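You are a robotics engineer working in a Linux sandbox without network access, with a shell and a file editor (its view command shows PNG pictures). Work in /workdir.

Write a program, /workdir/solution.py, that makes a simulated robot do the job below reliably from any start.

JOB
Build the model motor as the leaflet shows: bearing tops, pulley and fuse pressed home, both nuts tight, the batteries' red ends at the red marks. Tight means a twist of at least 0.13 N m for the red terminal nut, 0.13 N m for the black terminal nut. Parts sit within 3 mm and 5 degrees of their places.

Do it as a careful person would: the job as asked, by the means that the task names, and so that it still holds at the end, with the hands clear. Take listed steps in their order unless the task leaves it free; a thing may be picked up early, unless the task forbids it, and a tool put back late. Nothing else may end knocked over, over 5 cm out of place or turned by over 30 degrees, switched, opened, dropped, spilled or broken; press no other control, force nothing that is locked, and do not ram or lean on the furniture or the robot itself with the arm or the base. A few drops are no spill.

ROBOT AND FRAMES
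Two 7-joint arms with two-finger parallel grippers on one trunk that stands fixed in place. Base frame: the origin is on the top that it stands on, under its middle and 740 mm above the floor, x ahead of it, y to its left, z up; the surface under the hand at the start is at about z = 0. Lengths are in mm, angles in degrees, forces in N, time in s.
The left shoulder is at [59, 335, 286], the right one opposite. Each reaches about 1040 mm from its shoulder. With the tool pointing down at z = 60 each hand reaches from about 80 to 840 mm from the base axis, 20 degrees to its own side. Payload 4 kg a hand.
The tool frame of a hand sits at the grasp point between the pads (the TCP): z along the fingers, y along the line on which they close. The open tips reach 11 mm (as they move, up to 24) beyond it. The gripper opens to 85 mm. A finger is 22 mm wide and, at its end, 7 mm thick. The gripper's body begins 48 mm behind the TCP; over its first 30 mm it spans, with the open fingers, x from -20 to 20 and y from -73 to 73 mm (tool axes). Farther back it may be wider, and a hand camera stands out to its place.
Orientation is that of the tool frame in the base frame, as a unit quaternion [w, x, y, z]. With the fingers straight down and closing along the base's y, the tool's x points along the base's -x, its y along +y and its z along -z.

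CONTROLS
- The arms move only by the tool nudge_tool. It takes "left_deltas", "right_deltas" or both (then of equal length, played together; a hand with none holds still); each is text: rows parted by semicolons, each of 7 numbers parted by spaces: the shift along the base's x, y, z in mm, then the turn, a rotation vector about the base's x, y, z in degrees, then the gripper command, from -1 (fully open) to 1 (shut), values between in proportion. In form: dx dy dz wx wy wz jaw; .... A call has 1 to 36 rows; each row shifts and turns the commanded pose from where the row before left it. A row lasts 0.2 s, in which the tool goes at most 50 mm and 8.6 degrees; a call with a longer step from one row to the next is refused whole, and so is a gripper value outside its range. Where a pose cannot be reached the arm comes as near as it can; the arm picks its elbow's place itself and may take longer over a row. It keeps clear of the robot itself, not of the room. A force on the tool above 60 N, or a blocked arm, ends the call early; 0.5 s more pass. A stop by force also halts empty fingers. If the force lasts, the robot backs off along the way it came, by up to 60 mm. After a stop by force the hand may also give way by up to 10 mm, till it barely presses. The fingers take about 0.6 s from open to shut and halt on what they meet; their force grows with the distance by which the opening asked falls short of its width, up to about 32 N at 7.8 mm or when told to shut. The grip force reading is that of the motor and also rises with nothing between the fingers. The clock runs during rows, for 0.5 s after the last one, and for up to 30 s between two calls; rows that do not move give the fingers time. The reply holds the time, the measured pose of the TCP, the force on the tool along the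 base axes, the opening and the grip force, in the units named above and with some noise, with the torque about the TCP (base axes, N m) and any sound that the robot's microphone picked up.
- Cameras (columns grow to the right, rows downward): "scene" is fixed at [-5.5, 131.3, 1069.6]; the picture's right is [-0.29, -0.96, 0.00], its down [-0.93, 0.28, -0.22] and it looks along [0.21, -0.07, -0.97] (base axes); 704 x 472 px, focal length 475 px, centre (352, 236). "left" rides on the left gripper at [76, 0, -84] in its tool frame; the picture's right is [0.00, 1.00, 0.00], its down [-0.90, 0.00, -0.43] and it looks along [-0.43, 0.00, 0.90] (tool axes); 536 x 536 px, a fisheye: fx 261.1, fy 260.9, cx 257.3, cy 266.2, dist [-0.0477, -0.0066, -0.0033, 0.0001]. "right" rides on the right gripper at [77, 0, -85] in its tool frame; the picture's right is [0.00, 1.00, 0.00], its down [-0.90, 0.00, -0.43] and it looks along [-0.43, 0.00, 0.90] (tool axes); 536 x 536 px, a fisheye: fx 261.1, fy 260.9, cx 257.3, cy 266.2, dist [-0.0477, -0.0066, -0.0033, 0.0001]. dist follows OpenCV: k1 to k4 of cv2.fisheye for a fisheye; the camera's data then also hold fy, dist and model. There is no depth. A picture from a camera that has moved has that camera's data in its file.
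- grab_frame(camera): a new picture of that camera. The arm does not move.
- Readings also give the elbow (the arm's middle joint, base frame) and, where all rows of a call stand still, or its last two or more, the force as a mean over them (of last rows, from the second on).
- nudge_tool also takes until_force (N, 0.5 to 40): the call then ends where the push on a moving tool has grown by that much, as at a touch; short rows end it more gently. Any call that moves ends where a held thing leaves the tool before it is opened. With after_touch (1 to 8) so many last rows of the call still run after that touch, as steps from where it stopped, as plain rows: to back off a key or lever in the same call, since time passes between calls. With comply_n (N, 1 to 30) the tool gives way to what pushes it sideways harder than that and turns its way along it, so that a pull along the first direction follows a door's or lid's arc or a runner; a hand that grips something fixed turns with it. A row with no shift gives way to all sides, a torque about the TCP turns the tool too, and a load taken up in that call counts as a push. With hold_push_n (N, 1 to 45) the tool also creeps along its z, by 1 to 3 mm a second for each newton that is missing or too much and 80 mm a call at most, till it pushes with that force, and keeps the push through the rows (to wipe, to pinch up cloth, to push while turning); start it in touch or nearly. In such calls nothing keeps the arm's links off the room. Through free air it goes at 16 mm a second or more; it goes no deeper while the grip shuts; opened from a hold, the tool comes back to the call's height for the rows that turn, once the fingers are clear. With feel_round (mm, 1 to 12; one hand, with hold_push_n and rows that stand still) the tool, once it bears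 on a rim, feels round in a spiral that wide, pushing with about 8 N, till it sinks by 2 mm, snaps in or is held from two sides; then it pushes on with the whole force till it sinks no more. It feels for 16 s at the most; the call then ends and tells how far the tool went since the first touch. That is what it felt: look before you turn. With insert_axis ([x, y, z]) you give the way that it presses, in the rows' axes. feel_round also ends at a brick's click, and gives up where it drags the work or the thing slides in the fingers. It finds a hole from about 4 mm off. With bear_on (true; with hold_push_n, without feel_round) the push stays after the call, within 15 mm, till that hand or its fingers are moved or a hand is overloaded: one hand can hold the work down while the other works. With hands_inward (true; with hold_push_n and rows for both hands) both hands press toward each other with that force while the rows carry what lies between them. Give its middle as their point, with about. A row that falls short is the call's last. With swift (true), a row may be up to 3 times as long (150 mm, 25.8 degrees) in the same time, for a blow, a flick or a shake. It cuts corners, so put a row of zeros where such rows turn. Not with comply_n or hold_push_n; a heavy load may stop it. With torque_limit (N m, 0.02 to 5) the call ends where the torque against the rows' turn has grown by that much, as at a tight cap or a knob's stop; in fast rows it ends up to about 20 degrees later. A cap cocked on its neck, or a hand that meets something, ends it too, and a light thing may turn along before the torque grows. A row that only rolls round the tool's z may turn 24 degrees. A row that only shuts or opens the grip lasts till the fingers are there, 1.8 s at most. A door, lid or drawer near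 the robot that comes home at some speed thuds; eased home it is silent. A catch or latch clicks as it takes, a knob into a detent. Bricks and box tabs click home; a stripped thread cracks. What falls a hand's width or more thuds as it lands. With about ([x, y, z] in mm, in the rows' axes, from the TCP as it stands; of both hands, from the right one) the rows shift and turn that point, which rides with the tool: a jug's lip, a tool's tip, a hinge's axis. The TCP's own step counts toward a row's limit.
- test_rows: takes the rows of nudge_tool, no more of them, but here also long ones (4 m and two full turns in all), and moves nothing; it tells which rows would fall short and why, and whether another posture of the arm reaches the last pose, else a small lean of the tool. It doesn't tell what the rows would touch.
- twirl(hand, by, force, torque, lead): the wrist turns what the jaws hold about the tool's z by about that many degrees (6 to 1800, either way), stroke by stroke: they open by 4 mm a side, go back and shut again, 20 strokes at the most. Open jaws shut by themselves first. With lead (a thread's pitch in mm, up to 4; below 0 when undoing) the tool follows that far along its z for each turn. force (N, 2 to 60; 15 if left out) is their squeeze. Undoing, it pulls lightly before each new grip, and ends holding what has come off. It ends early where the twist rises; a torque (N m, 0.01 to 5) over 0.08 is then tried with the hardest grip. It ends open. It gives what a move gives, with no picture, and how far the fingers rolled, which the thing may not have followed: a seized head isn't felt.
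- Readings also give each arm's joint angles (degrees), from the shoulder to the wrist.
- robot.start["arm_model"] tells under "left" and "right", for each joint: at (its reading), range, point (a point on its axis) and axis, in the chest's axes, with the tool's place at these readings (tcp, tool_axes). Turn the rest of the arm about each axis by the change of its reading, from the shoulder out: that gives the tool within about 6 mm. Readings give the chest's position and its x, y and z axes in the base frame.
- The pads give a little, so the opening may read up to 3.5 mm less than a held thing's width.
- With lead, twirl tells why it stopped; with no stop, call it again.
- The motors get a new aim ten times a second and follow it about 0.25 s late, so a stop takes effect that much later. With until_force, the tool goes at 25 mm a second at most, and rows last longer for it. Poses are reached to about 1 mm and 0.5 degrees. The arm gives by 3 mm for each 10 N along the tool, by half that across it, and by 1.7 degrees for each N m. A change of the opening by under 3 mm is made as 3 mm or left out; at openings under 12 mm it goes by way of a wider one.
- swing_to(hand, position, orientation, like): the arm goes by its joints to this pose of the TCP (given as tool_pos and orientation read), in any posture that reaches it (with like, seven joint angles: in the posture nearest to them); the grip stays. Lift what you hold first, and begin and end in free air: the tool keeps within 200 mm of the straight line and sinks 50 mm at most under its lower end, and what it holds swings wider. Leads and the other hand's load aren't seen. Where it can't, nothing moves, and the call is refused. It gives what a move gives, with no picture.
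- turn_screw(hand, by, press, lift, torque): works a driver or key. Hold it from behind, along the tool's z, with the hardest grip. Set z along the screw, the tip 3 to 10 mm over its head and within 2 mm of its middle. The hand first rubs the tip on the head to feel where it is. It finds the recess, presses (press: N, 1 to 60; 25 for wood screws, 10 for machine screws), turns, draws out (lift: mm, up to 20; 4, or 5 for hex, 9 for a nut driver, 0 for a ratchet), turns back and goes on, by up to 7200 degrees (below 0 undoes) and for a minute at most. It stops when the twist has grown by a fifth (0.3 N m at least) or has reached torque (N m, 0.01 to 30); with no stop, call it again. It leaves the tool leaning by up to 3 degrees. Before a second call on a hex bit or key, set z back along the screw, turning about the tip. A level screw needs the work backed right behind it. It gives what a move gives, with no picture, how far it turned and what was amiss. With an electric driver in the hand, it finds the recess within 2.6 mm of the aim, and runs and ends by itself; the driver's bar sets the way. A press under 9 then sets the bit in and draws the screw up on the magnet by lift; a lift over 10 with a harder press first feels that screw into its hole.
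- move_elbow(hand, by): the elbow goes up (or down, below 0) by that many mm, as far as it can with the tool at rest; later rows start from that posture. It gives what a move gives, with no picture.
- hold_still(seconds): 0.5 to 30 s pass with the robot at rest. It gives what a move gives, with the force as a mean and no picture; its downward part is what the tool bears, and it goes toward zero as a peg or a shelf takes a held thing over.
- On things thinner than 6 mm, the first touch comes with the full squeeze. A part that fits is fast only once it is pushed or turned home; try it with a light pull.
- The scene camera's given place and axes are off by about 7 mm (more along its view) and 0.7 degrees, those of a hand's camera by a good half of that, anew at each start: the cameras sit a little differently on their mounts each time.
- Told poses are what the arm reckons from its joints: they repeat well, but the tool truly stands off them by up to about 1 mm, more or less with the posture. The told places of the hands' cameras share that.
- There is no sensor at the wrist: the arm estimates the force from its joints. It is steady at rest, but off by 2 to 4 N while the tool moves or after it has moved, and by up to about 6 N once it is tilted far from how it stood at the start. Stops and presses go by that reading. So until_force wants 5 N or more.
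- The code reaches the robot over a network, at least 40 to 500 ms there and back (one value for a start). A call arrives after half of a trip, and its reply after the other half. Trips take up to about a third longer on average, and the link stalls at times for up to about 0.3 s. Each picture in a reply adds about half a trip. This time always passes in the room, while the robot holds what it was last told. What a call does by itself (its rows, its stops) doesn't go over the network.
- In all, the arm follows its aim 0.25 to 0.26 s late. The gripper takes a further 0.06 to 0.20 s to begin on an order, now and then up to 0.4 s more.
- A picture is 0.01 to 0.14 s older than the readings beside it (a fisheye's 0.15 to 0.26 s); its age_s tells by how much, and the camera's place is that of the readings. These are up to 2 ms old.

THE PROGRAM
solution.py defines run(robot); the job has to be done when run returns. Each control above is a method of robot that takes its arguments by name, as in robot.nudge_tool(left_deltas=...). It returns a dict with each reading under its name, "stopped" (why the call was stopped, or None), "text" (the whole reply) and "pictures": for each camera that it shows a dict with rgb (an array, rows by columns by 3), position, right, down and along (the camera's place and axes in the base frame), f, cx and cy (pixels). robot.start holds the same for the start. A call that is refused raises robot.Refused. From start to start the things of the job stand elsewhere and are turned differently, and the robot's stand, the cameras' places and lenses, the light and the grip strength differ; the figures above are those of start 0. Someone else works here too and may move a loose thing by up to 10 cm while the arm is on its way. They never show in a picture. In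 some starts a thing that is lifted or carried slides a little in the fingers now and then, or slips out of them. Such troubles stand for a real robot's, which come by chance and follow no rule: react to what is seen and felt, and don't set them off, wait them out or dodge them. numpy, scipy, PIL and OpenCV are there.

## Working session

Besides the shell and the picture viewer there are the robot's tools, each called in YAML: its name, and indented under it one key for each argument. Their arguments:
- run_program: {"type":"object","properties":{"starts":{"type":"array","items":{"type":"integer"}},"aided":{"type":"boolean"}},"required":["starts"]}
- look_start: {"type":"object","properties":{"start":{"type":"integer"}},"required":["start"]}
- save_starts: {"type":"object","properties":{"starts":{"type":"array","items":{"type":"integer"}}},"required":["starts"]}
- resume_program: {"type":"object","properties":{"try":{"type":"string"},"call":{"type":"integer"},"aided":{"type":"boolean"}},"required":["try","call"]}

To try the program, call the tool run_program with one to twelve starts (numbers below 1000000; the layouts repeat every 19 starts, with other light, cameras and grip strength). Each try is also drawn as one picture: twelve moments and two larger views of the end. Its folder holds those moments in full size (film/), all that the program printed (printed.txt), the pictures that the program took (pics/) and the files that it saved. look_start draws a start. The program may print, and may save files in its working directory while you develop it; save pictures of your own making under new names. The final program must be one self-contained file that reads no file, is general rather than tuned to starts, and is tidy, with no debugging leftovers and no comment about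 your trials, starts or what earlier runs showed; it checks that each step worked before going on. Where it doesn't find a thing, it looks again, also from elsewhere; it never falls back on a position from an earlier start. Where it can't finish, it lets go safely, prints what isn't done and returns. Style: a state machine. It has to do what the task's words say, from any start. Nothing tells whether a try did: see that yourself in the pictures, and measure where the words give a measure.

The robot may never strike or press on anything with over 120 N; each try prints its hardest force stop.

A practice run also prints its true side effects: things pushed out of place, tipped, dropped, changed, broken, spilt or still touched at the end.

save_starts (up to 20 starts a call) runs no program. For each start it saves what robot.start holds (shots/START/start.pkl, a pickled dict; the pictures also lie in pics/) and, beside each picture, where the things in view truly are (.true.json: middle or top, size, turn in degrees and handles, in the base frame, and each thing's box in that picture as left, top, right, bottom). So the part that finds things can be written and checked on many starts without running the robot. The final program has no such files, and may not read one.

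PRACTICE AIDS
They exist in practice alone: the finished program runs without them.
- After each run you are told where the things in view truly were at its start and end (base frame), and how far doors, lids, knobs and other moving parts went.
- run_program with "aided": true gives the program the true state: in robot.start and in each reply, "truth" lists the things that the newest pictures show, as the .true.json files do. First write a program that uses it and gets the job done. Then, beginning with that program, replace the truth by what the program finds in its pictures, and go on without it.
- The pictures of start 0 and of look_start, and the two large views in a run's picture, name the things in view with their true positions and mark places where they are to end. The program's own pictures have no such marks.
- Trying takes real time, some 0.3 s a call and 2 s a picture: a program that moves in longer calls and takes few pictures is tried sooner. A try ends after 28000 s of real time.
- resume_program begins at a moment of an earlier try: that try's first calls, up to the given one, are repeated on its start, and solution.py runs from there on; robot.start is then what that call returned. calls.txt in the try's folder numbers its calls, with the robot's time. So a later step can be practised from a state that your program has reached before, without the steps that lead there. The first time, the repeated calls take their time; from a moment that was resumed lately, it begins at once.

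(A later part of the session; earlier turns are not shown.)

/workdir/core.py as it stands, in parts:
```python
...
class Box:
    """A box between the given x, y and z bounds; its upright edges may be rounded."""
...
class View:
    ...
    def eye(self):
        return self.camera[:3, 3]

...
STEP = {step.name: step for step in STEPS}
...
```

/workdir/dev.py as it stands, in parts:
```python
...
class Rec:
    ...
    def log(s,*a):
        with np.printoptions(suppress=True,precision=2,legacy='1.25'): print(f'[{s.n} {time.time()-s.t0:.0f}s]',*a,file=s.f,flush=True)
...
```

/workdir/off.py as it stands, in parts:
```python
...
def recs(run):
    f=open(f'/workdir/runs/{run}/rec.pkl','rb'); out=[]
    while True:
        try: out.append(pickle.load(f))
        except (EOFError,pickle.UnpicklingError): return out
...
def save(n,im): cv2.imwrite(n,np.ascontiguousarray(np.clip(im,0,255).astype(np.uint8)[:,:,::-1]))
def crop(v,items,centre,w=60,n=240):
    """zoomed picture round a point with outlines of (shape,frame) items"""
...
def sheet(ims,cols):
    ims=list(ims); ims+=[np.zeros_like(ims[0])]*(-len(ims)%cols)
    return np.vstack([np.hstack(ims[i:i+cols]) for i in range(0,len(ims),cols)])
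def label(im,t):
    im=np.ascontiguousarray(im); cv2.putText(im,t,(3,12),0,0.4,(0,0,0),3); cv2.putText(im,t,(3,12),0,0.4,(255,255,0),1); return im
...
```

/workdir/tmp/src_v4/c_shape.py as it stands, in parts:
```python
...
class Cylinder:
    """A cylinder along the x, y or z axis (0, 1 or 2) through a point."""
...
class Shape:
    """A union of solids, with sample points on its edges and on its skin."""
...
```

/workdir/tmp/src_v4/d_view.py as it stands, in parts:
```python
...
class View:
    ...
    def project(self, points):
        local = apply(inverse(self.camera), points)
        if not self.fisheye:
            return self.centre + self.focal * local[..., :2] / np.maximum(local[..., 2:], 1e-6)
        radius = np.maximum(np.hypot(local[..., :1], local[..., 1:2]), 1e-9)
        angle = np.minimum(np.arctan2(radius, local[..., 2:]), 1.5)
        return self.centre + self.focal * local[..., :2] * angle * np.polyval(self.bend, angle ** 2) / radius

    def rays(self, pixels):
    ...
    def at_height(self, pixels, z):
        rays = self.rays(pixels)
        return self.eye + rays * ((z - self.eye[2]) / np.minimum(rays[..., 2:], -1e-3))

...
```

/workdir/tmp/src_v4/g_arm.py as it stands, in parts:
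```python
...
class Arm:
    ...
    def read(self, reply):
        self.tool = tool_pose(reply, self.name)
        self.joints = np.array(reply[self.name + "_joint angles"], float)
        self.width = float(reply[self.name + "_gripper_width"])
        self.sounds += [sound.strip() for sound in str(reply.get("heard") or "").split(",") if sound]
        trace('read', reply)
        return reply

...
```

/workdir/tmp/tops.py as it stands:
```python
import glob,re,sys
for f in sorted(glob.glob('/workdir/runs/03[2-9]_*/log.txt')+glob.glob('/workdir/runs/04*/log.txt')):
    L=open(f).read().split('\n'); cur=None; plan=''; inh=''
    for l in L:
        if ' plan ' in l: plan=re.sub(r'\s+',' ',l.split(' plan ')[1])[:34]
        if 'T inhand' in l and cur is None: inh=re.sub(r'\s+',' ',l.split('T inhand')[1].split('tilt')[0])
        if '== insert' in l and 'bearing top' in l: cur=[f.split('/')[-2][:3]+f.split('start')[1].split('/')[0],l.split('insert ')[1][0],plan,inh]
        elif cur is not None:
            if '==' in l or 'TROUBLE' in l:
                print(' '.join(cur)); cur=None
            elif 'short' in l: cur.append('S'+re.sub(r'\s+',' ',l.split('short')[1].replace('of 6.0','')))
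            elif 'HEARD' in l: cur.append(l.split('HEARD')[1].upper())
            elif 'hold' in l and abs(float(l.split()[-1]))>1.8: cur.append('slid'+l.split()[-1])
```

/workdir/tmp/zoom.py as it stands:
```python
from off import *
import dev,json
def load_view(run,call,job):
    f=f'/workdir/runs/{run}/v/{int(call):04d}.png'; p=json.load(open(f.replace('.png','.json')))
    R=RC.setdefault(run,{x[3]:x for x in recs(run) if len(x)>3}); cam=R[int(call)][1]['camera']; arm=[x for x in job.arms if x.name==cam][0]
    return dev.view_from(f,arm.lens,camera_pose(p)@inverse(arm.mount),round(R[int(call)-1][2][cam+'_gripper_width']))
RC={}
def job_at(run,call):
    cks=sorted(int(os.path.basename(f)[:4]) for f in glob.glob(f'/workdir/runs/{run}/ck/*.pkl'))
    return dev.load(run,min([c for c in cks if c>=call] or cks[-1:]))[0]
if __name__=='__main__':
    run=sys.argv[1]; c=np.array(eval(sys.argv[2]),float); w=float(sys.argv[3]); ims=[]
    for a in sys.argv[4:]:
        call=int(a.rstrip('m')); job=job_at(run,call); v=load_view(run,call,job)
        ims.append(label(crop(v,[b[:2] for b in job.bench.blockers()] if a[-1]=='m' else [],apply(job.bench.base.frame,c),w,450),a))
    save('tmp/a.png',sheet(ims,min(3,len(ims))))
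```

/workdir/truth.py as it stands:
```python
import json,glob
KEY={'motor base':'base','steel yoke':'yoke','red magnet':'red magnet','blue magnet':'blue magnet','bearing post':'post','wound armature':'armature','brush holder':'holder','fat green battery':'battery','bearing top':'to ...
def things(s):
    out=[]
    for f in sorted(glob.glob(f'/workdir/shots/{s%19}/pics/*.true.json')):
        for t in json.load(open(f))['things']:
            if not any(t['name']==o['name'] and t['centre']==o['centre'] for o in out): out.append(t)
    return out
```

View /workdir/tmp/a.png

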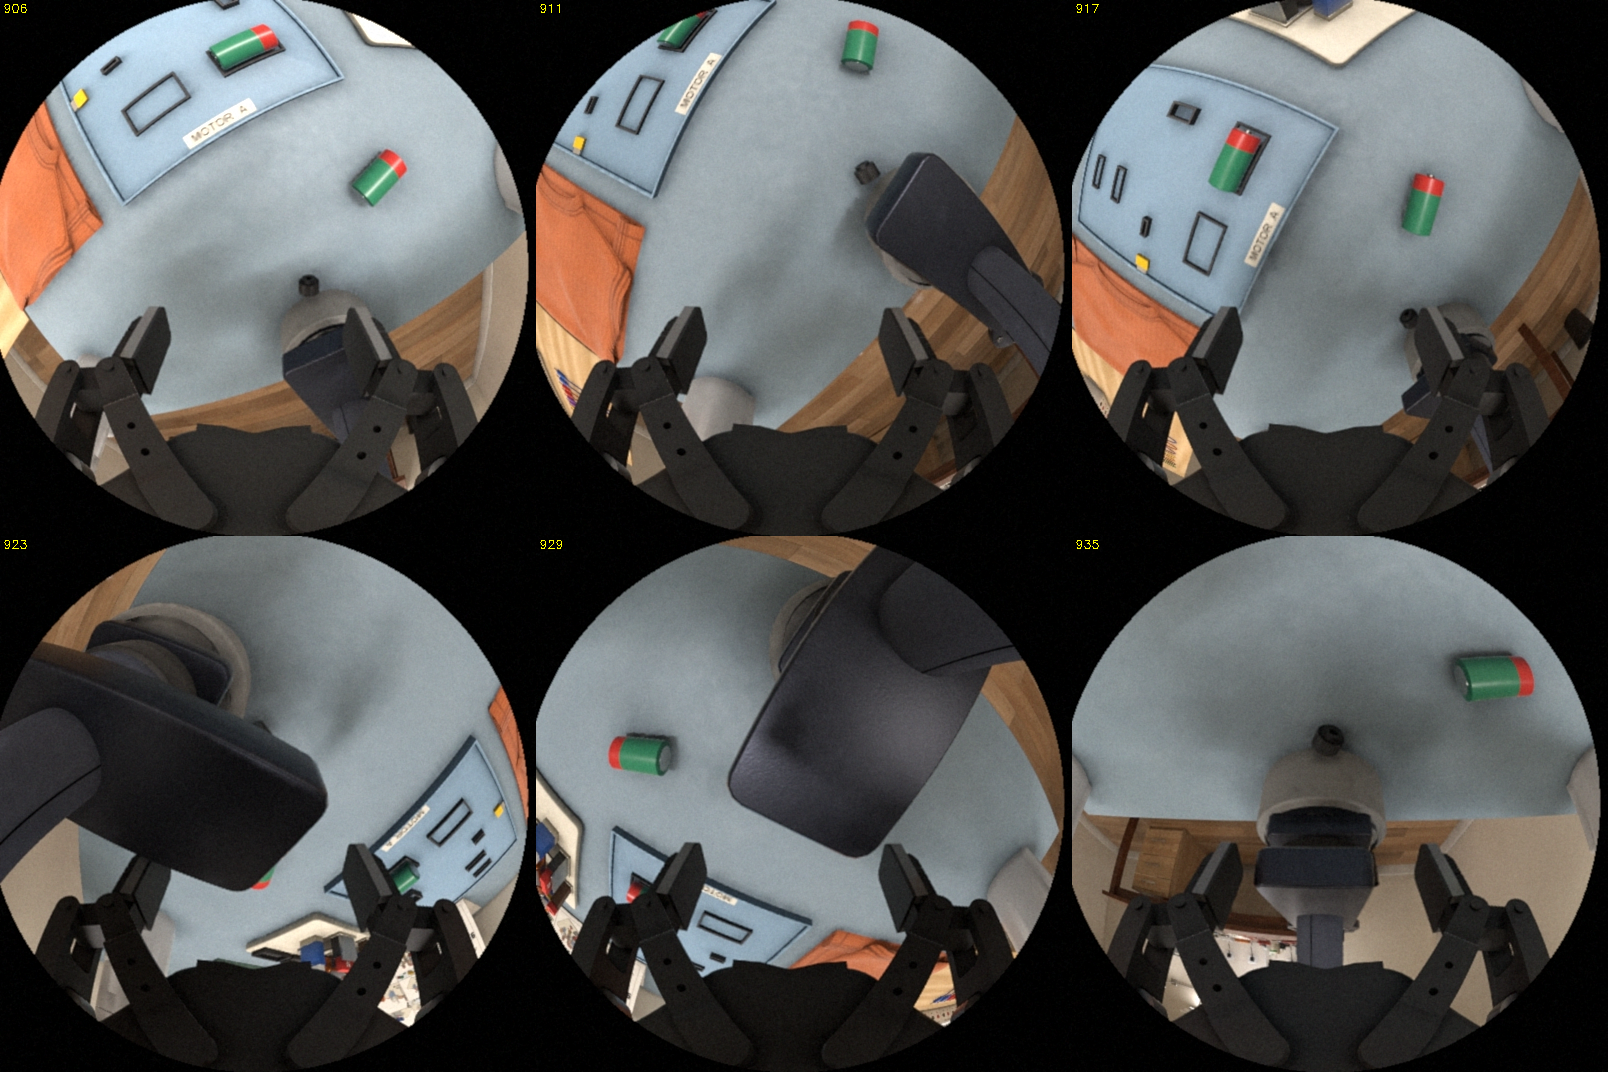

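```bash
cd /workdir && cat off.py | head -40; cat > tmp/n155c.py <<'EOF'
from zoom import *
run='049_start155'; job=job_at(run,917); b=job.bench; ims=[]
V={c:load_view(run,c,job) for c in (906,911,917,923,929,935)}
def tri(obs):
    A=np.zeros((3,3)); B=np.zeros(3)
    for c,p in obs:
        d=V[c].rays(np.array([p],float))[0]; M=np.eye(3)-np.outer(d,d); A+=M; B+=M@V[c].eye
    x=np.linalg.solve(A,B); return np.round(x,1),[np.round(V[c].project(x[None])[0]-p) for c,p in obs]
print(tri([(923,(243,352)),(929,(194,249)),(911,(383,156))]))
print(tri([(923,(325,264)),(929,(324,317)),(911,(340,222))]))
print(np.round(V[935].at_height(np.array([[255,213],[190,262],[312,262],[100,282],[420,283]],float),0)))
M=Shape([Cylinder(2,(0,45),55,'dark'),Box((-40,70),(-28,28),(95,112),'dark')],3)
for c,v in V.items(): ims.append(label(crop(v,[(M,np.eye(4))],np.array([30,0,50.]),260,400),str(c)))
save('tmp/a.png',sheet(ims,3))
EOF
./py tmp/n155c.py
```

```text
"""offline helpers"""
import sys,glob,pickle,time,os; sys.path.insert(0,'/workdir')
from core import *
import core
from dev import records
from truth import things,KEY
RUNS=[os.path.basename(d) for d in sorted(glob.glob('/workdir/runs/009_*')+glob.glob('/workdir/runs/010_*'))]
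KINDS={'yoke':YOKE,'red magnet':RED_MAGNET,'blue magnet':BLUE_MAGNET,'post':POST,'armature':ARMATURE,'holder':HOLDER,'battery':BATTERY,'top':TOP,'pulley':PULLEY,'red nut':RED_NUT,'black nut':BLACK_NUT}
def recs(run):
    f=open(f'/workdir/runs/{run}/rec.pkl','rb'); out=[]
    while True:
        try: out.append(pickle.load(f))
        except (EOFError,pickle.UnpicklingError): return out
def views(run,with_start=False):
    R=recs(run); st=R[0][2]; lens={n:Lens() for n in ('left','right','scene')}; out=[]; last=st
    mount={n:inverse(tool_pose(st,n))@camera_pose(st['pictures'][n]) for n in ('left','right')}
    for i,(name,k,r) in enumerate(R):
        if not isinstance(r,dict): continue
        if 'left_gripper_width' in r: last=r
        if name=='start' and not with_start: continue
        for cam,p in (r.get('pictures') or {}).items():
            if cam=='scene': v=View(p,lens[cam])
            else: v=View(p,lens[cam],[(hand_shape(round(last[cam+'_gripper_width'])),camera_pose(p)@inverse(mount[cam]),1.0)])
            v.name=cam; v.call=i; out.append(v)
    return out
def true_frame(t):
    if t['name']=='motor base': return pose((*t['centre'][:2],0),turn(EZ,t['yaw']))
    k=KINDS[KEY[t['name']]]; R=turn(EZ,t['yaw'])
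    return pose(np.array(t['centre'])-R@k.shape.middle,R)
def save(n,im): cv2.imwrite(n,np.ascontiguousarray(np.clip(im,0,255).astype(np.uint8)[:,:,::-1]))
def crop(v,items,centre,w=60,n=240):
    """zoomed picture round a point with outlines of (shape,frame) items"""
    c=v.project(np.array(centre,float)); half=w/2*v.focal[0]/np.linalg.norm(np.array(centre)-v.eye); s=n/2/half
    M=np.array([[s,0,n/2-s*c[0]],[0,s,n/2-s*c[1]]]); im=cv2.warpAffine(v.image,M,(n,n),flags=cv2.INTER_CUBIC).clip(0,255).astype(np.uint8)
    for j,(shape,frame) in enumerate(items):
        p=Contour(shape,frame,v).point
        if len(p):
            for q in (v.project(apply(frame,p))-c)*s+n/2: cv2.circle(im,(int(q[0]*16),int(q[1]*16)),10,[(255,0,255),(0,255,255),(255,255,0)][j%3],-1,cv2.LINE_AA,4)
    return im
def sheet(ims,cols):
(array([ 72.1, -23.8, 103.2]), [array([ 2., -5.]), array([1., 5.]), array([ 5., -2.])])
(array([ 72.5,  20.9, 103.4]), [array([-3.,  3.]), array([-9., -2.]), array([-2.,  8.])])
[[  48.   -6.    0.]
 [ -12.   55.    0.]
 [ -12.  -56.    0.]
 [ -51.  182.    0.]
 [ -55. -204.    0.]]
```

View /workdir/tmp/a.png

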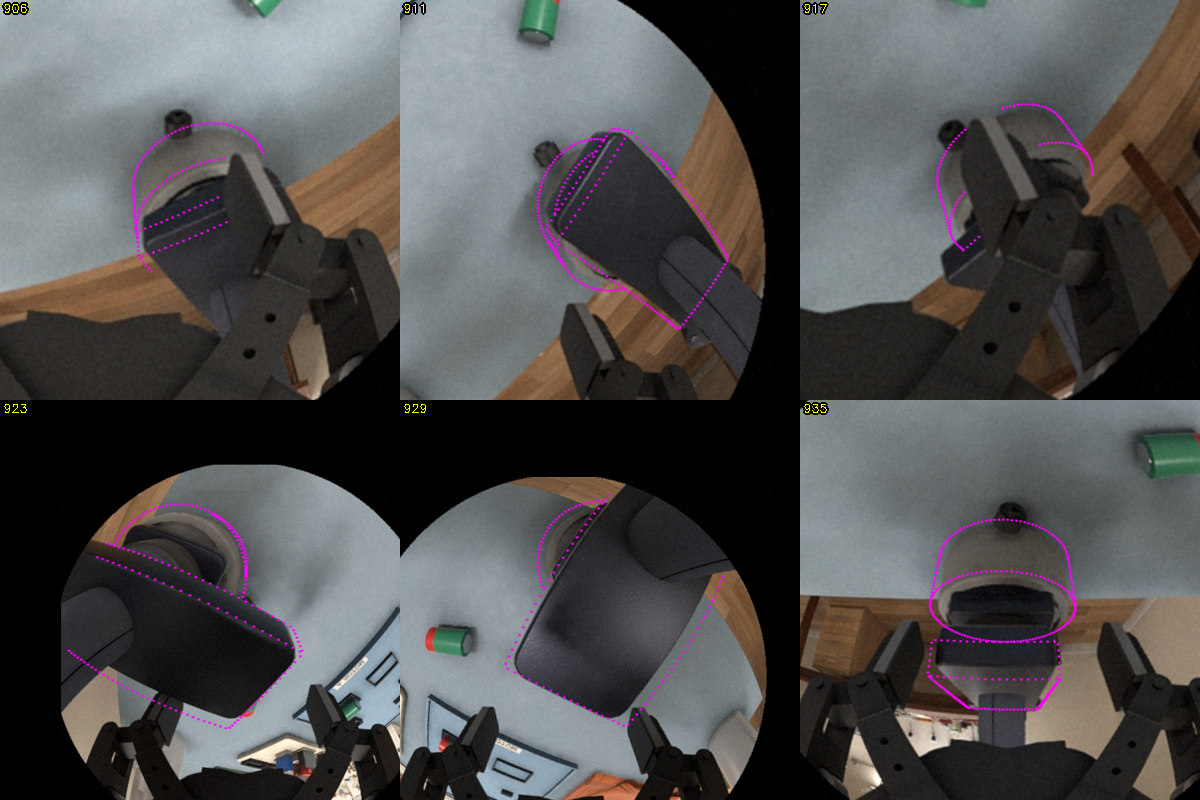

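```bash
cd /workdir && cat > tmp/rej.py <<'EOF'
from off import *
import re
name={'bearing post':'post','brush holder':'holder','bearing top':'top'}
for d in sorted(glob.glob('/workdir/runs/03[0-8]_*')+glob.glob('/workdir/runs/04[69]_*')+glob.glob('/workdir/runs/05*')):
    if not os.path.exists(d+'/log.txt'): continue
    L=open(d+'/log.txt').read().split('\n'); R=None; step=None
    for i,l in enumerate(L):
        m=re.match(r'\[(\d+) \d+s\] == (\w+) (.*)',l)
        if m: step=m[3]; st=m[2]
        if 'not where it was' in l:
            R=R or {x[3]:x for x in recs(os.path.basename(d)) if len(x)>3}
            call=int(l[1:].split()[0]); k=STEP[step].kind.name; k=name.get(k,k)
            nums=[float(x) for x in re.findall(r'-?\d+\.?\d*',L[i-1].split('refind')[-1])]
            ts=[t for t in R[call][2].get('truth',[]) if KEY.get(t['name'])==k]
            dist=min([np.linalg.norm(np.array(t['centre'])-nums[1:4]) for t in ts],default=-1) if len(nums)>3 else None
            print(os.path.basename(d),call,st,step,nums[:4],'true at',dist and round(dist,1))
EOF
./py tmp/rej.py
```

```text
030_start85 514 sight pulley [0.0, 373.8, -284.0, 14.3] true at 95.0
030_start91 689 sight rear bearing top [0.0, 272.0, 261.0, 11.1] true at 65.9
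036_start106 332 sight yoke [0.33, 154.3, -5.1, 38.1] true at 265.3
036_start106 531 sight yoke [0.35, 150.5, 1.3, 37.0] true at 263.3
036_start106 726 approach yoke [0.4, 153.2, -3.2, 34.7] true at 264.7
036_start109 464 sight pulley [0.0, 324.1, -334.9, 11.4] true at 95.2
036_start110 819 sight fuse [0.0, 375.1, 374.0, 8.0] true at -1
038_start122 310 sight front post [0.0, 134.4, 182.2, 7.0] true at 93.1
046_start135 372 approach front bearing top [0.35, 300.3, 353.4, 11.0] true at 84.8
046_start135 879 sight rear bearing top [0.37, 172.8, -165.6, 8.4] true at 268.8
046_start135 1036 sight rear bearing top [0.32, 172.5, -194.3, 10.9] true at 296.2
046_start135 1217 sight rear bearing top [0.22, 96.7, 26.9, 19.0] true at 100.3
046_start135 1289 sight rear bearing top [0.12, 232.1, 126.1, 5.4] true at 45.5
046_start136 479 sight pulley [0.0, 362.8, -620.4, 4.7] true at 63.1
046_start148 1529 sight rear bearing top [0.36, 174.2, -242.0, 8.8] true at 380.1
046_start148 1718 sight rear bearing top [0.37, 173.9, -214.9, 8.0] true at 355.2
049_start139 270 approach front post [0.38, 333.8, -95.2, 9.1] true at 71.9
049_start140 329 approach rear bearing top [0.37, 326.7, 147.8, 11.7] true at 56.7
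049_start155 767 sight red nut [0.0, 309.0, -575.2, 12.5] true at 65.1
049_start155 935 sight black nut [0.3, 65.9, -6.9, 9.5] true at 1.4
049_start155 1099 sight black nut [0.4, 445.4, -462.0, 11.1] true at 593.8
```

```bash
cd /workdir && for s in 153 154 155 167 137 138 139 140; do echo "--- $s"; grep -h "TROUBLE\|pushed\|pressed\|span\|HEARD pop\|REFUSED\|draw back" runs/049_start$s/log.txt | sed 's/ [0-9]*s\]/]/' | cut -c1-130 | head -24; done; python tmp/tops.py | tail -16
```

```text
--- 153
[466] span 64.0
[747] pushed (0, 0) [-0.18 -1.74 -2.81] ['snap']
--- 154
[517] span 63.7
[851] pushed (0, 0) [ 0.02 -0.13 -3.97] ['snap']
--- 155
[505] HEARD pop
[558] TROUBLE the part would not go in
[577] pressed True 0.511791576334673
[593] pressed True 0.6976348050722265
[654] span 63.6
[761] TROUBLE the fingers did not close on the part
[767] TROUBLE the part is not where it was
[901] TROUBLE the right arm was stopped (right hand): the held thing left the tool; the commanded pose is now the measured one
[935] TROUBLE the part is not where it was
[1050] TROUBLE there is no way to take the part
[1067] TROUBLE there is no way to take the part
[1083] TROUBLE there is no way to take the part
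[1099] TROUBLE the part is not where it was
[1184] TROUBLE there is no way to take the part
[1199] TROUBLE there is no way to take the part
[1216] TROUBLE there is no way to take the part
[1231] TROUBLE there is no way to take the part
--- 167
[266] TROUBLE the left arm was stopped in row 4 (left hand): the held thing left the tool; the commanded pose is now the measured 
[501] TROUBLE the fingers did not close on the part
[863] span 63.6
[950] TROUBLE the part has not been found
[1005] TROUBLE the left arm was stopped in row 4 (left hand): the held thing left the tool; the commanded pose is now the measured
[1096] TROUBLE the left arm was stopped (left hand): the held thing left the tool; the commanded pose is now the measured one
[1136] TROUBLE the left arm was stopped (left hand): the held thing left the tool; the commanded pose is now the measured one
[1271] pushed (0, 0) [-0.88  0.77 -1.26] ['snap']
--- 137
[485] span 63.5
[556] REFUSED swing_to it found no way there; nothing moved
[694] REFUSED swing_to it found no way there; nothing moved
[835] pushed (0, 0) [-0.35 -1.7  -3.92] ['snap']
--- 138
[484] span 63.7
[753] TROUBLE the fingers did not close on the part
[821] pushed (0, 0) [ 0.39 -0.81 -3.  ] ['snap']
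--- 139
[270] TROUBLE the part is not where it was
[495] span 63.5
[883] pushed (0, 0) [ 0.2  -1.06 -3.71] ['snap']
--- 140
[329] TROUBLE the part is not where it was
[451] REFUSED swing_to it found no way there; nothing moved
[506] span 64.0
[839] pushed (0, 0) [ 0.24 -1.08 -3.06] ['snap']
049137 r right 1.41 32.6 47 [0, 0] [ 0. 0.   [ 0.3 0.2 -1. ]  S 0.3 [ 0.76 -0.01]  SNAP
049137 f left 1.39 13.0 27 [0, 0] [ 0. 0. 2  [ 0.3 -1. 0.2]  S 0.6 [ 0.1 -0.01]  SNAP
049138 r right 1.4 32.6 47 [0, 0] [ 0. 0. 2  [ 1.6 -0.1 -0.4]  S 0.9 [0.08 0.38]  SNAP
049138 f left 1.22 13.0 27 [7, 7] [ 0. 3.1   [ 0.8 -0.4 0.6]  S 5.2 [ 0.36 -0.8 ] S 1.5 [-1.84 -0.22]  SNAP
049139 r right 1.39 32.6 47 [0, 0] [ 0. 0.   [ 0.5 -0.4 0.2]  S 0.9 [ 0.02 -0.62]  SNAP
049139 f left 1.26 13.0 27 [0, 0] [ 0. 0. 2  [-0.1 -0.7 0.3]  S 0.7 [-0.03 0.19]  SNAP
049140 r right 1.51 32.6 47 [7, 0] [-0. 0.   [ 0.4 -0.1 -0.5]  S 4.2 [-0.25 0.11] S 0.3 [-0.42 0.42]  SNAP
049140 f left 1.7 13.0 21 [7, 7] [ 0. -3. 2  [ 0.2 0.7 -1.1]  S 4.6 [ 0.49 -0.17] S 0.2 [0.82 2.37]  SNAP
049153 r right 1.46 32.6 47 [0, 0] [ 2. 0.   [ 0.5 -0.1 -0.7]  S 0.3 [-0.95 0.42]  SNAP
049153 f left 1.89 13.0 27 [15, 15] [ 0. 9.  [-0. 0.2 -0.3]  S 0.2 [-0.12 -0.28]  SNAP
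049154 r left 2.49 32.6 47 [15, 15] [ 8.1 0  [-0.3 0.2 0.3]  S 3.1 [-0.2 0.04] S -0.2 [ 0.86 -1.43]  SNAP
049154 f right 1.59 13.0 27 [15, 15] [ 0. 6  [-0.4 0.6 -0. ]  S 5.0 [-0.55 0.21] S 0.6 [-0.42 0.86]  SNAP
049155 r left 2.55 32.6 47 [15, 15] [ 4. 0.  [0.6 0.2 0.3]  S 0.8 [ 0.4 -0.36]  SNAP
049155 f right 1.24 13.0 27 [0, 0] [ 0. -0.  [-0.4 0.1 -0.1]  S 4.5 [0.34 0.11] S 0.7 [-1.35 2.54]  SNAP
049167 r right 1.41 32.6 47 [0, 0] [-0. 0.   [ 0.5 -0.7 -0.2]  S 5.3 [0.94 0.51] S 1.3 [ 0.26 -1.34]  SNAP
049167 f left 1.4 32.6 47 [0, 0] [-0. 0. 27  [ 1.4 0.6 -0.5]  S 1.4 [0.62 0.43]  SNAP
```

```bash
cd /workdir && ./lg 049_start155 470 660 | cut -c1-170
```

```text
470 hold 0.66 0.65 0.28 0.28 0.27 0.26 0.27 0.0
470 T inhand [ 0. 0.6 -0.8] tilt 90 90
473 set -0.33
482 refind (0.76, ([140.7, 0.9, 15.2]), ([2.6, 1.1]), -0.9)
482 first 0.0 1.16
482 plan right 1.16 32.0 46 [0, 0] [-15.3 0. 11.4] 
488 refind (0.75, ([140.9, 0.8, 16. ]), ([0.2, 1.2]), -0.1)
488 == pick pulley
492 closed 32.6 32.0 [-0.2 0.1 -0.5]
494 grasp 0.56 [-1.43 -0.17 -0.01]
494 T inhand [ 1.1 -0.9 -0.6] tilt 90 90
499 hold 0.48 0.13 0.10 0.13 0.11 0.15 0.15 -0.8
499 T inhand [ 0.7 -1. -2.2] tilt 90 90
502 hold 0.51 0.14 0.06 0.10 0.09 0.14 0.14 -0.9
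502 T inhand [-0.1 0. -2.2] tilt 90 90
503 lined [-0.4 1.02 0.34]
505 HEARD pop
505 short 6.9 of 13.0 (0, 0) [0. 0.74]
506 HEARD snap
507 hold 0.51 0.14 0.09 0.12 -0.9
507 T inhand [-0.1 -0.4 -2.8] tilt 90 90
507 short 8.5 of 13.0 [ 8.25 -2.1 ]
510 short 10.2 of 13.0 (0, 0) [-0.2 0.4]
512 hold 0.52 0.13 0.08 0.11 0.11 0.14 -0.9
512 T inhand [ 0.3 -0.4 -2.5] tilt 90 90
512 short 11.1 of 13.0 [10.75 -3.01]
514 short 7.6 of 13.0 (0, 1) [-0.09 0.3 ]
516 hold 0.51 0.12 0.09 0.12 0.09 -0.9
516 T inhand [-0.2 -0.6 -2.6] tilt 90 90
516 short 8.6 of 13.0 [ 8.31 -2.36]
518 short 7.8 of 13.0 (0, -1) [0.48 0.4 ]
520 hold 0.50 0.14 0.08 0.11 0.10 -0.9
520 T inhand [ 0.5 -0.5 -2. ] tilt 90 90
520 short 8.8 of 13.0 [ 8.59 -2.15]
523 short 7.3 of 13.0 (1, 0) [0.33 0.4 ]
525 hold 0.48 0.14 0.09 0.11 0.09 -0.9
525 T inhand [ 0.8 0.1 -2.5] tilt 90 90
525 short 8.4 of 13.0 [ 8.39 -0.5 ]
527 short 7.2 of 13.0 (-1, 0) [0.48 1. ]
529 hold 0.51 0.14 0.10 0.15 0.10 -0.9
529 T inhand [ 0.9 -0.5 -2.7] tilt 90 90
529 short 8.3 of 13.0 [ 8.23 -1.01]
532 short 10.7 of 13.0 (0, 2) [0.04 0.7 ]
534 hold 0.51 0.14 0.11 0.15 0.11 0.17 -0.9
534 T inhand [-0.2 -0.1 -2. ] tilt 90 90
534 short 11.5 of 13.0 [11.42 -1.77]
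537 short 7.6 of 13.0 (0, -2) [-0.39 -0.7 ]
539 hold 0.52 0.13 0.09 0.12 0.09 -0.9
539 T inhand [ 0.7 -1. -2.4] tilt 90 90
539 short 8.5 of 13.0 [ 8.31 -1.6 ]
541 short 7.3 of 13.0 (1.5, 1.5) [0.38 0.7 ]
543 hold 0.52 0.12 0.11 0.13 0.10 -0.9
543 T inhand [ 0.7 -0.6 -2.2] tilt 90 90
543 short 8.1 of 13.0 [8.37 0.86]
545 short 7.2 of 13.0 (-1.5, 1.5) [0.4 0.5]
547 hold 0.51 0.14 0.12 0.14 0.11 -0.8
547 T inhand [ 0.1 -0.8 -2.3] tilt 90 89
547 short 7.8 of 13.0 [ 7.84 -0.49]
550 short 7.2 of 13.0 (1.5, -1.5) [0.06 1.1 ]
552 hold 0.52 0.12 0.12 0.13 0.10 -0.9
552 T inhand [ 0.9 -0.5 -2.4] tilt 90 90
552 short 7.8 of 13.0 [8.11 0.98]
555 short 7.0 of 13.0 (-1.5, -1.5) [-0.06 0.5 ]
557 hold 0.52 0.14 0.11 0.13 0.09 -0.9
557 T inhand [-0. -1. -2.7] tilt 90 89
557 short 7.9 of 13.0 [ 7.89 -0.67]
558 TROUBLE the part would not go in
559 == set_down pulley
562 hold 0.47 0.14 0.08 0.09 0.11 0.15 0.15 -0.8
562 T inhand [ 0.9 -0.9 -2.2] tilt 90 90
565 set -1.90
567 == press rear bearing top
577 pressed True 0.51
578 == verify rear bearing top
586 check rear bearing top [(0.87, 0.5), (0.88, 0.9), (0.87, 1.1), (0.86, 1.0), (0.83, 1.3), (0.87, 1.4), (0.87, 1.4)] [ 0.2 -0.2 0.1]
586 colour 352 0.51 0.87
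586 == press front bearing top
593 pressed True 0.69
594 == verify front bearing top
602 check front bearing top [(0.92, 0.1), (0.92, 0.4), (0.92, 0.3), (0.85, 1.0), (0.87, 0.6), (0.91, 0.6), (0.91, 0.9)] [ 0.2 -0.1 0. ]
602 colour 352 0.99 0.92
609 refind (0.74, ([142.8, -5.3, 15.1]), ([5.3, 1.1]), -1.0)
609 first 0.0 1.16
609 plan right 1.16 32.0 46 [0, 0] [-15.3 0. 11.4] 
616 refind (0.76, ([143. , -5.5, 15.8]), ([0.4, 1.1]), -0.3)
616 == pick pulley
620 closed 32.3 32.0 [ 0.9 -0.6 0.1]
622 grasp 0.56 [-1.52 -0.23 -0.01]
622 T inhand [-0.1 -0.6 0.1] tilt 90 90
627 hold 0.55 0.51 0.13 0.11 0.14 0.14 0.15 0.1
627 T inhand [-0.5 0. -0.2] tilt 89 89
630 hold 0.53 0.39 0.13 0.08 0.11 0.09 0.16 0.1
630 T inhand [ 0.7 0. -0.3] tilt 90 90
631 lined [-0.75 0.43 0.55]
633 short 6.1 of 13.0 (0, 0) [1.03 0.13]
635 hold 0.54 0.52 0.15 0.12 0.1
635 T inhand [ 0.2 -0.4 0.5] tilt 90 90
635 short 6.9 of 13.0 [ 6.8 -1.04]
637 short 1.2 of 13.0 (0, 0) [0.32 0.49]
639 == verify pulley
647 check pulley [(0.57, 0.8), (0.64, 1.0), (0.58, 1.0), (0.52, 1.1), (0.63, 1.0), (0.62, 0.9)] [ 1.9 0. -0. ]
647 colour 227 0.97 0.57
647 == pinch pulley
653 pinch 0 0.47 0.47
654 HEARD snap
654 span 63.6
656 == verify pulley
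```

```bash
cd /workdir && cat > tmp/pul.py <<'EOF'
import glob,re,os
for d in sorted(glob.glob('runs/03[0-8]_*')+glob.glob('runs/04[69]_*')+glob.glob('runs/05*')):
    if not os.path.exists(d+'/log.txt'): continue
    out=[];on=False;n=0
    for l in open(d+'/log.txt'):
        l=re.sub(r'^\[\d+ \d+s\] ','',l).strip()
        if l.startswith('== pick'): on='pulley' in l; out=[];n=0
        if l.startswith('plan'): plan=re.findall(r'\[.*?\]',l)
        if not on: continue
        if l.startswith('== set_down'): on=False
        if l.startswith('grasp'): out.append('g'+re.sub(r'\s+',' ',l[5:]))
        if l.startswith('T inhand') and len(out)in(1,5): out.append(re.sub(r'\s+',' ',l[8:l.index(']')+1]))
        elif l.startswith('T inhand') and len(out)==3: out.append('')
        if l.startswith('hold') and len(out) in (2,4): out.append('h'+l.split()[-1])
        if l.startswith('short'): print(d[5:].replace('_start',' '),re.sub(r'\s+',' ',plan[0]),' '.join(out),'S',l.split()[1],re.sub(r'\s+',' ',l[l.rindex('['):])); on=False
EOF
python tmp/pul.py
```

```text
030 77 [0, 0] g 0.51 [-1. 0.03 -0. ]  [ 0.8 -0. 0. ] h0.0  h0.1  [-0.1 0.2 0.1] S 0.8 [0.27 0.22]
030 78 [45, 45] g 0.92 [-0.83 -0.29 -0.02]  [0.8 0.9 0.2] h0.1  h0.1  [ 0.6 0. -0.5] S 5.8 [-0.4 0.97]
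030 82 [52, 38] g 0.74 [0.02 0.3 0. ]  [0.3 0.5 0.2] h-0.1  h0.4  [-1. -0.2 0.4] S 1.9 [0.24 0.76]
030 83 [0, 0] g 0.54 [-0.14 -0.1 0. ]  [0.1 0.4 0.1] h-0.0  h0.1  [ 1. -0. -0.2] S 1.8 [ 0.91 -0.42]
030 85 [47, 37] g 0.67 [-0.25 0.27 -0.02]  [-0.5 0.6 -1.2] h0.1  h0.1  [ 1.5 -0.2 -0.8] S 7.6 [-0.3 0.29]
030 91 [45, 45] g 0.92 [-0.27 0.46 -0.01]  [0.7 0.2 0.2] h0.2  h0.2  [ 0.5 -0. 0.5] S 1.7 [-0.36 0.83]
030 94 [48, 37] g 0.7 [ 0.66 0.52 -0. ]  [-0.1 -0.8 -0.2] h0.2  h0.3  [ 0.2 0.2 -0.1] S 1.2 [0.29 0. ]
032 86 [52, 37] g 0.68 [-0.47 -0.23 -0.01]  [ 0.2 -0.4 -0.1] h0.0  h0.2  [-0.1 -0.6 0.3] S 0.9 [-0.72 0.08]
033 86 [52, 37] g 0.66 [-0.23 -0.19 -0.01]  [ 0.5 -0.3 0.2] h0.1  h0.2  [-0.1 -0.4 -0.1] S 1.5 [-0.15 0.79]
034 86 [53, 37] g 0.65 [-0.37 -0.21 -0.01]  [ 0.1 -0.4 -0.1] h0.1  h0.2  [-0.1 -0.6 0.1] S 1.3 [-0.46 -0.03]
036 104 [53, 37] g 0.64 [-1.2 -0.03 -0.02]  [ 0.2 -0.1 -1.2] h0.1  h0.2  [ 1.3 -0.7 -1.5] S 1.0 [0.29 0.02]
036 105 [53, 37] g 0.71 [-0.77 0.02 -0.02]  [ 0.1 -0.7 -0.9] h0.0  h0.0  [ 0.4 -0.2 -0.6] S 1.3 [-0.23 1.04]
036 109 [0, 0] g 0.6 [-0.22 0.33 0. ]  [ 0.8 -0.3 0.3] h0.1  h0.1  [0.4 0.4 0.6] S 1.6 [0.4 0.39]
036 110 [45, 45] g 0.89 [-0.43 -0.2 -0.02]  [-0. 0.6 -0.8] h0.0  h0.1  [ 1.4 -0.5 -0.5] S 1.7 [0.12 1.04]
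036 115 [0, 0] g 0.58 [0.43 0.12 0.01]  [ 0.6 -0.5 0.1] h0.1  h0.1  [-0.2 -0.1 0.6] S 1.6 [ 1.07 -0.45]
036 116 [45, 45] g 0.92 [-0.24 0.16 -0.01]  [-0.3 0.1 -1.1] h0.1  h0.0  [ 0.2 -0.8 -1.2] S 1.7 [-1.03 -0.33]
036 117 [0, 0] g 0.58 [-0.25 -0.22 0. ]  [ 1. -0.1 0.2] h-0.5  h-0.4  [ 0.2 -0.1 -1. ] S 1.6 [ 0.75 -0.15]
038 122 [7, 7] g 0.5 [-0.24 -0.26 -0. ]  [ 0.9 -0.8 -0.3] h-0.1  h-0.1  [ 1.4 -1. -0.5] S 1.2 [-0.12 -0.37]
038 123 [53, 37] g 0.79 [ 0.27 0.29 -0.01]  [-0.2 -1.1 -0.2] h0.1  h0.2  [ 0.5 -0.1 -0.1] S 1.9 [ 0.43 -0.38]
038 124 [53, 38] g 0.73 [ 0.04 -0.08 -0.02]  [-0.4 -0.3 -0.9] h0.0  h0.1  [ 0.4 -0.2 0.6] S 2.9 [-0.05 -0.6 ]
038 125 [37, 53] g 0.43 [0.32 0.2 0. ]  [ 0.6 1.3 -0.2] h-0.0  h-0.1  [-0.2 -0.5 -0.7] S 1.1 [-0.45 -0.65]
038 126 [53, 38] g 0.69 [-0.64 0.37 -0.02]  [ 0.7 -1. -0.5] h-0.0  h0.2  [ 1.2 -0.2 -0.9] S 2.1 [0.15 0.09]
038 127 [7, 7] g 0.5 [0.3 0.1 0.01]  [ 0.7 -1.6 -0.2] h0.0  h0.1  [-2. 0.1 0.2] S 9.4 [0.05 0.35]
038 128 [0, 0] g 0.61 [ 0.09 -0.08 0. ]  [-0.1 -0.5 -0.2] h-0.1  h-0.0  [-0.2 -0.4 0.1] S 2.2 [-0.9 0.05]
038 129 [45, 45] g 0.9 [ 0.14 0.28 -0.02]  [0.5 0.1 0.4] h-0.0  h0.0  [ 1.1 0.1 -0.6] S 5.5 [ 0.38 -0.09]
046 130 [60, 30] g 0.57 [-1.33 -0.03 -0.01]  [ 0.5 0.3 -0.8] h0.1  h0.0  [ 1.3 -0. -0.1] S 0.8 [ 0.91 -0.29]
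046 131 [53, 38] g 0.69 [-1.84 -0.35 -0.04]  [ 2.5 0.6 -3.1] h0.3  h0.3  [ 1. 0.4 -1.5] S 1.8 [ 0.89 -0.3 ]
046 132 [45, 45] g 0.82 [-0.97 -0.42 -0.03]  [ 0.2 -0.5 -0.6] h-0.0  h-0.0  [ 1.4 -0.4 -0.3] S 1.8 [-0.22 0.3 ]
046 133 [52, 38] g 0.7 [-0.52 0.33 -0.01]  [ 0.5 -0.6 -0.1] h-0.1  h0.3  [0.4 0.8 0.2] S 1.7 [1. 0.68]
046 135 [45, 45] g 0.88 [-0.85 -0.19 -0.02]  [ 0.2 0.3 -0.3] h0.1  h0.0  [ 2.1 -0.9 -0.4] S 5.5 [0.14 0. ]
046 135 [0, 7] g 0.56 [ 0.23 -0.22 -0. ]  [ 0.5 -0.3 1.6] h-0.4  h-0.4  [0.4 0.1 1.3] S 12.1 [-0.76 2.27]
046 136 [0, 0] g 0.4 [-0.41 0.48 0. ]  [ 0.8 1.4 -0.2] h-0.2  h-0.2  [-0.4 -0.3 -0.1] S 1.3 [ 0.34 -0.8 ]
049 137 [0, 0] g 0.38 [-0.47 0.12 -0. ]  [-0.9 -0.3 0.3] h-0.2  h-0.1  [0.4 0.9 0.7] S 1.7 [-0.41 -0.35]
049 138 [0, 0] g 0.57 [-1.4 0.06 -0.02]  [ 1.2 -0.8 -0.1] h-0.1  h-0.0  [ 1.1 -0. -0.4] S 0.8 [-0.27 -0.63]
049 139 [53, 37] g 0.76 [-0.07 0.54 -0. ]  [0.6 0.1 0.2] h-0.3  h0.2  [ 0.2 -0.2 -0.3] S 1.0 [-0.33 0.77]
049 140 [0, 0] g 0.42 [-0.52 -0.19 0.01]  [ 0.3 -0.7 -0.3] h-0.1  h-0.2  [ 0.6 -0.9 -0.5] S 1.5 [ 0.5 -0.05]
049 153 [0, 0] g 0.49 [-0.95 -0. -0. ]  [0.3 0.3 0. ] h0.0  h0.1  [ 0.4 -0.1 -0.5] S 1.7 [1.1 0.56]
049 154 [45, 45] g 0.93 [-0.34 0.6 -0.01]  [ 0.5 -0.3 -0.1] h0.1  h0.0  [ 1.7 0.1 -0.5] S 1.6 [-0.01 -0.46]
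049 155 [0, 0] g 0.56 [-1.43 -0.17 -0.01]  [ 1.1 -0.9 -0.6] h-0.8  h-0.9  [-0.1 0. -2.2] S 6.9 [0. 0.74]
049 155 [0, 0] g 0.56 [-1.52 -0.23 -0.01]  [-0.1 -0.6 0.1] h0.1  h0.1  [ 0.7 0. -0.3] S 6.1 [1.03 0.13]
049 167 [53, 38] g 0.66 [-1.02 -0.06 -0.02]  [ 0.8 -0.7 -1.2] h0.1  h-0.0  [ 1. -0.8 -0.9] S 1.6 [-0.31 -0.28]
```

```bash
cd /workdir && ./lg 049_start167 0 270 'base 0|colour|stop |first|T inhand|steady|check|hold' | cut -c1-200 | head -70; echo; ./lg 049_start167 478 530 'base 0|colour|stop |first' | cut -c1-170; echo;  ./lg 049_start167 945 1010 'base 0|colour|stop |first' | cut -c1-170
```

```text
0 == survey None
21 find_base [(0.73, ([277., 39., -3.])), (0.75, ([276., 37., -3.]))]
74 search 2.5 []
74 search 2.5 []
74 == take_stock None
84 search 2.5 []
84 search 2.5 []
84 stock [] ['red nut']
104 search 2.5 []
104 stock [] ['red nut']
119 search 2.5 []
119 stock [] ['red nut']
137 search 2.5 []
137 stock [] ['red nut']
153 search 2.5 []
153 stock [] ['red nut']
166 search 2.5 []
166 stock [] ['red nut']
177 search 2.5 []
177 stock [] ['red nut']
194 search 2.5 []
194 stock [] ['red nut']
201 search 2.5 []
201 stock [] ['red nut']
201 == choose None
201 == sight yoke
207 refind (0.69, ([383.2, 227.8, 27.3]), ([0.8, 1.4]), 4.5)
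207 T part err [ 0.2 -0.2 -0.5] tilt 0 0
207 == prepare yoke
207 plan right 0.67 17.5 31 [0, 0] [-0. 29.6 39.1] 
207 == approach yoke
213 refind (0.66, ([383.2, 227.8, 27.7]), ([0.2, 0.3]), 5.0)
213 T part err [ 0.2 -0.1 -0.5] tilt 0 0
213 == pick yoke
217 closed 17.7 17.49 [-0.4 0.1 1.5]
219 grasp 0.67 [-0.76 -0.36 -0.05]
220 == carry yoke
225 == insert yoke
228 lined [-0.66 0.4 0.44]
229 short 0.0 of 4.0 [-0.15 -0.29]
231 == verify yoke
242 == choose yoke
242 == sight red magnet
248 refind (0.82, ([375. , 279.1, 17.1]), ([4.4, 1. ]), 2.0)
248 T part err [-1.2 0.4 -5. ] tilt 0 0
248 == prepare red magnet
248 plan left 0.78 34.0 48 [0, 0] [ 0. -8.4 37.9] 
248 == approach red magnet
254 refind (0.84, ([375.4, 278.7, 19.7]), ([4.8, 0.7]), 4.6)
254 T part err [-0.7 -0.2 -0.1] tilt 0 0
254 == prepare red magnet
254 plan left 0.77 34.0 48 [0, 0] [ 0. -8.4 37.9] 
254 == approach red magnet
259 refind (0.85, ([375.3, 278.7, 19.7]), ([0.3, 0.6]), 4.7)
259 T part err [-0.7 -0.2 -0.1] tilt 0 0
259 == pick red magnet
263 closed 34.0 34.0 [-0.7 0.1 -0.1]
265 grasp 0.81 [ 0.03 -0.01 0. ]
266 TROUBLE the left arm was stopped in row 4 (left hand): the held thing left the tool; the commanded pose is now the measured one
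266 == recover red magnet
267 == take_stock red magnet
267 stock [] ['red magnet', 'red nut']

481 check blue magnet [(0.67, 0.8), (0.73, 2.1), (0.72, 2.7), (0.68, 4.9), (0.65, 4.6), (0.6, 4.5), (0.56, 4.6)] [-0.4 0.1 0. ]
481 == choose blue magnet
481 == sight rear post
487 refind (0.81, ([ 348.1, -208. , 31.9]), ([2.3, 1. ]), 5.4)
487 steady [(0.86, 5.7), (0.86, 5.0)]
487 T part err [-0.7 -0.1 0.4] tilt 0 0
487 == prepare rear post
487 plan left 0.36 32.0 46 [0, 0] [-0. 0. 47.3] 
487 == approach rear post
493 refind (0.71, ([ 348.2, -208. , 31.1]), ([0.3, 0.2]), 4.7)
493 steady [(0.66, 4.7), (0.66, 5.0)]
493 T part err [-0.8 -0. 0.4] tilt 0 0
493 == pick rear post
497 closed 32.0 32.0 [ 0.5 -0.1 0.6]
499 grasp 0.19 [-0.47 -0.06 -0. ]
501 TROUBLE the fingers did not close on the part
501 == recover rear post
502 == take_stock rear post
502 stock [] ['red nut']
522 search 2.5 []
522 search 16.0 []
522 stock [] ['red nut']

950 check black side brush holder [(0.79, 0.6), (0.79, 1.0), (0.77, 1.2), (0.68, 2.6), (0.7, 4.3), (0.76, 0.9), (0.78, 1.2)] [ 0.3 -0.3 0.1]
950 == choose black side brush holder
950 TROUBLE the part has not been found
950 == recover red nut
950 == take_stock red nut
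950 stock [] ['red nut']
969 search 2.5 []
969 search 16.0 []
969 stock [] ['red nut']
986 search 2.5 [('red nut', 0.84, ([ 283., -282., 11.]))]
986 stock [] []
986 == choose red nut
986 == sight red nut
992 refind (0.89, ([ 282.8, -281.5, 10.3]), ([1.2, 0.9]), 3.1)
992 steady [(0.94, 3.1), (0.95, 0.0), (0.95, 5.0)]
992 T part err [-1.1 -0.5 0.2] tilt 0 0
992 == prepare red nut
992 plan left 1.73 18.6 33 [0, 0] [ 0. 0. 28.4] 
992 == approach red nut
998 refind (0.85, ([ 282.7, -281.6, 11.1]), ([1.2, 1.3]), 3.8)
998 steady [(0.91, 3.7), (0.56, 0.1), (0.86, 4.9)]
998 T part err [-1. -0.7 0.2] tilt 0 0
998 == pick red nut
1002 closed 19.2 18.6 [ 0.3 -0.7 1. ]
1004 grasp 0.85 [ 0.17 -0.16 0. ]
1004 T inhand [ 0.2 -1. 0.1] tilt 0 0
1005 TROUBLE the left arm was stopped in row 4 (left hand): the held thing left the tool; the commanded pose is now the measured one
1005 == recover red nut
1006 == take_stock red nut
1006 stock [] ['red nut']
```

```bash
cd /workdir && ./lg 049_start138 730 825 'base 0|colour|stop |first' | cut -c1-170; ./lg 049_start155 740 770 'base 0|colour|stop |first' | cut -c1-170
```

```text
735 refind (0.7, ([428. , 321.6, 3.2]), ([ 13.7, 179.2]), -0.1)
735 steady [(0.66, -0.4), (0.64, -0.0)]
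735 == prepare fuse
735 plan left 5.81 18.8 33 [0, 0] [ 0. -22.5 6.1] STAGE
735 == approach fuse
740 refind (0.72, ([426.8, 328.6, 6.9]), ([ 13.1, 179. ]), 3.6)
740 steady [(0.65, 3.6), (0.54, 0.0), (0.61, 4.9)]
740 == prepare fuse
740 plan left 3.77 24.0 38 [0, 0] [ 1.3 22. 3.9] STAGE
740 == approach fuse
745 refind (0.73, ([426.9, 328.6, 6.9]), ([1.1, 1.7]), 3.7)
745 steady [(0.63, 4.7), (0.59, -0.0), (0.63, 5.0)]
745 == pick fuse
749 touched [-0.3 -0.2 2.3] 7.11 4.15
751 closed 19.6 23.96 [-0.1 0. 0.8]
753 TROUBLE the fingers did not close on the part
753 == recover fuse
754 == take_stock fuse
754 stock [] []
754 == choose fuse
754 == sight fuse
760 refind (0.87, ([435.8, 329.8, 7.8]), ([ 9.8, 23.5]), 4.8)
760 steady [(0.89, 5.2), (0.9, 5.0)]
760 == prepare fuse
760 plan left 3.28 18.8 33 [0, 0] [ 8.7 -22.4 2.8] STAGE
760 == approach fuse
768 refind (0.74, ([435.8, 329.5, 8.3]), ([0.6, 4.7]), 4.3)
768 steady [(0.65, 4.4), (0.66, 5.0)]
768 == pick fuse
772 touched [-1. -0.3 2.3] 6.93 4.63
774 closed 19.6 18.79 [-1.1 -0.1 1.3]
776 grasp 0.61 [-1.82 0.19 -0.02]
777 == set_down fuse
781 hold 0.66 0.62 0.41 -0.1
783 set 0.09
785 == choose fuse
785 == sight fuse
791 refind (1.04, ([453.6, 88.6, 4.2]), ([1.7, 0.3]), 1.2)
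791 steady [(0.93, 1.3), (0.93, 0.0), (0.93, 5.0)]
791 == prepare fuse
791 plan right 5.09 18.8 33 [52, 37] [ 0. -21.3 21.1] 
791 == approach fuse
798 refind (1.03, ([453.7, 88.5, 2.1]), ([0.8, 1.1]), -1.1)
798 steady [(0.93, -1.3), (0.89, -0.1)]
798 == pick fuse
802 touched [-1.4 -0.7 0.4] 6.18 -0.18
804 closed 19.1 18.8 [-0.5 -0.5 -0.3]
806 grasp 0.91 [-0.75 0.3 -0. ]
808 == carry fuse
813 hold 0.74 0.38 0.27 -0.1
814 == insert fuse
816 hold 0.77 0.26 0.24 -0.1
817 lined [-0.58 0.01 0.7 ]
820 HEARD snap
821 pushed (0, 0) [ 0.39 -0.81 -3. ] ['snap']
824 == verify fuse
745 check black side brush holder [(0.7, 0.3), (0.72, 1.8), (0.73, 2.3), (0.68, 4.0), (0.58, 5.0), (0.68, 1.1), (0.71, 2.5)] [0.2 0. 0.1]
745 == choose black side brush holder
745 == sight red nut
749 refind (0.89, ([ 310.3, -575.7, 10.6]), ([1.1, 1.5]), 3.4)
749 steady [(0.95, 3.5), (0.94, 0.0), (0.95, 5.0)]
749 T part err [ 0.3 -0.6 0.2] tilt 0 0
749 == prepare red nut
749 plan right 1.08 18.6 33 [0, 0] [ 0. 0. 28.4] 
749 == approach red nut
755 refind (0.85, ([ 310.5, -575.5, 11.5]), ([0.8, 0.9]), 4.2)
755 steady [(0.89, 4.2), (0.86, 4.9)]
755 T part err [ 0.4 -0.7 0.2] tilt 0 0
755 == pick red nut
759 closed 0.0 18.6 [-0.1 -0.7 -0.3]
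761 TROUBLE the fingers did not close on the part
761 == recover red nut
762 == take_stock red nut
762 stock [] []
762 == choose red nut
762 == sight red nut
767 refind (0.0, ([ 309. , -575.2, 12.5]), ([1.6, 0. ]), 5.3)
767 TROUBLE the part is not where it was
767 == recover red nut
769 == take_stock red nut
769 stock [] ['red nut']
```

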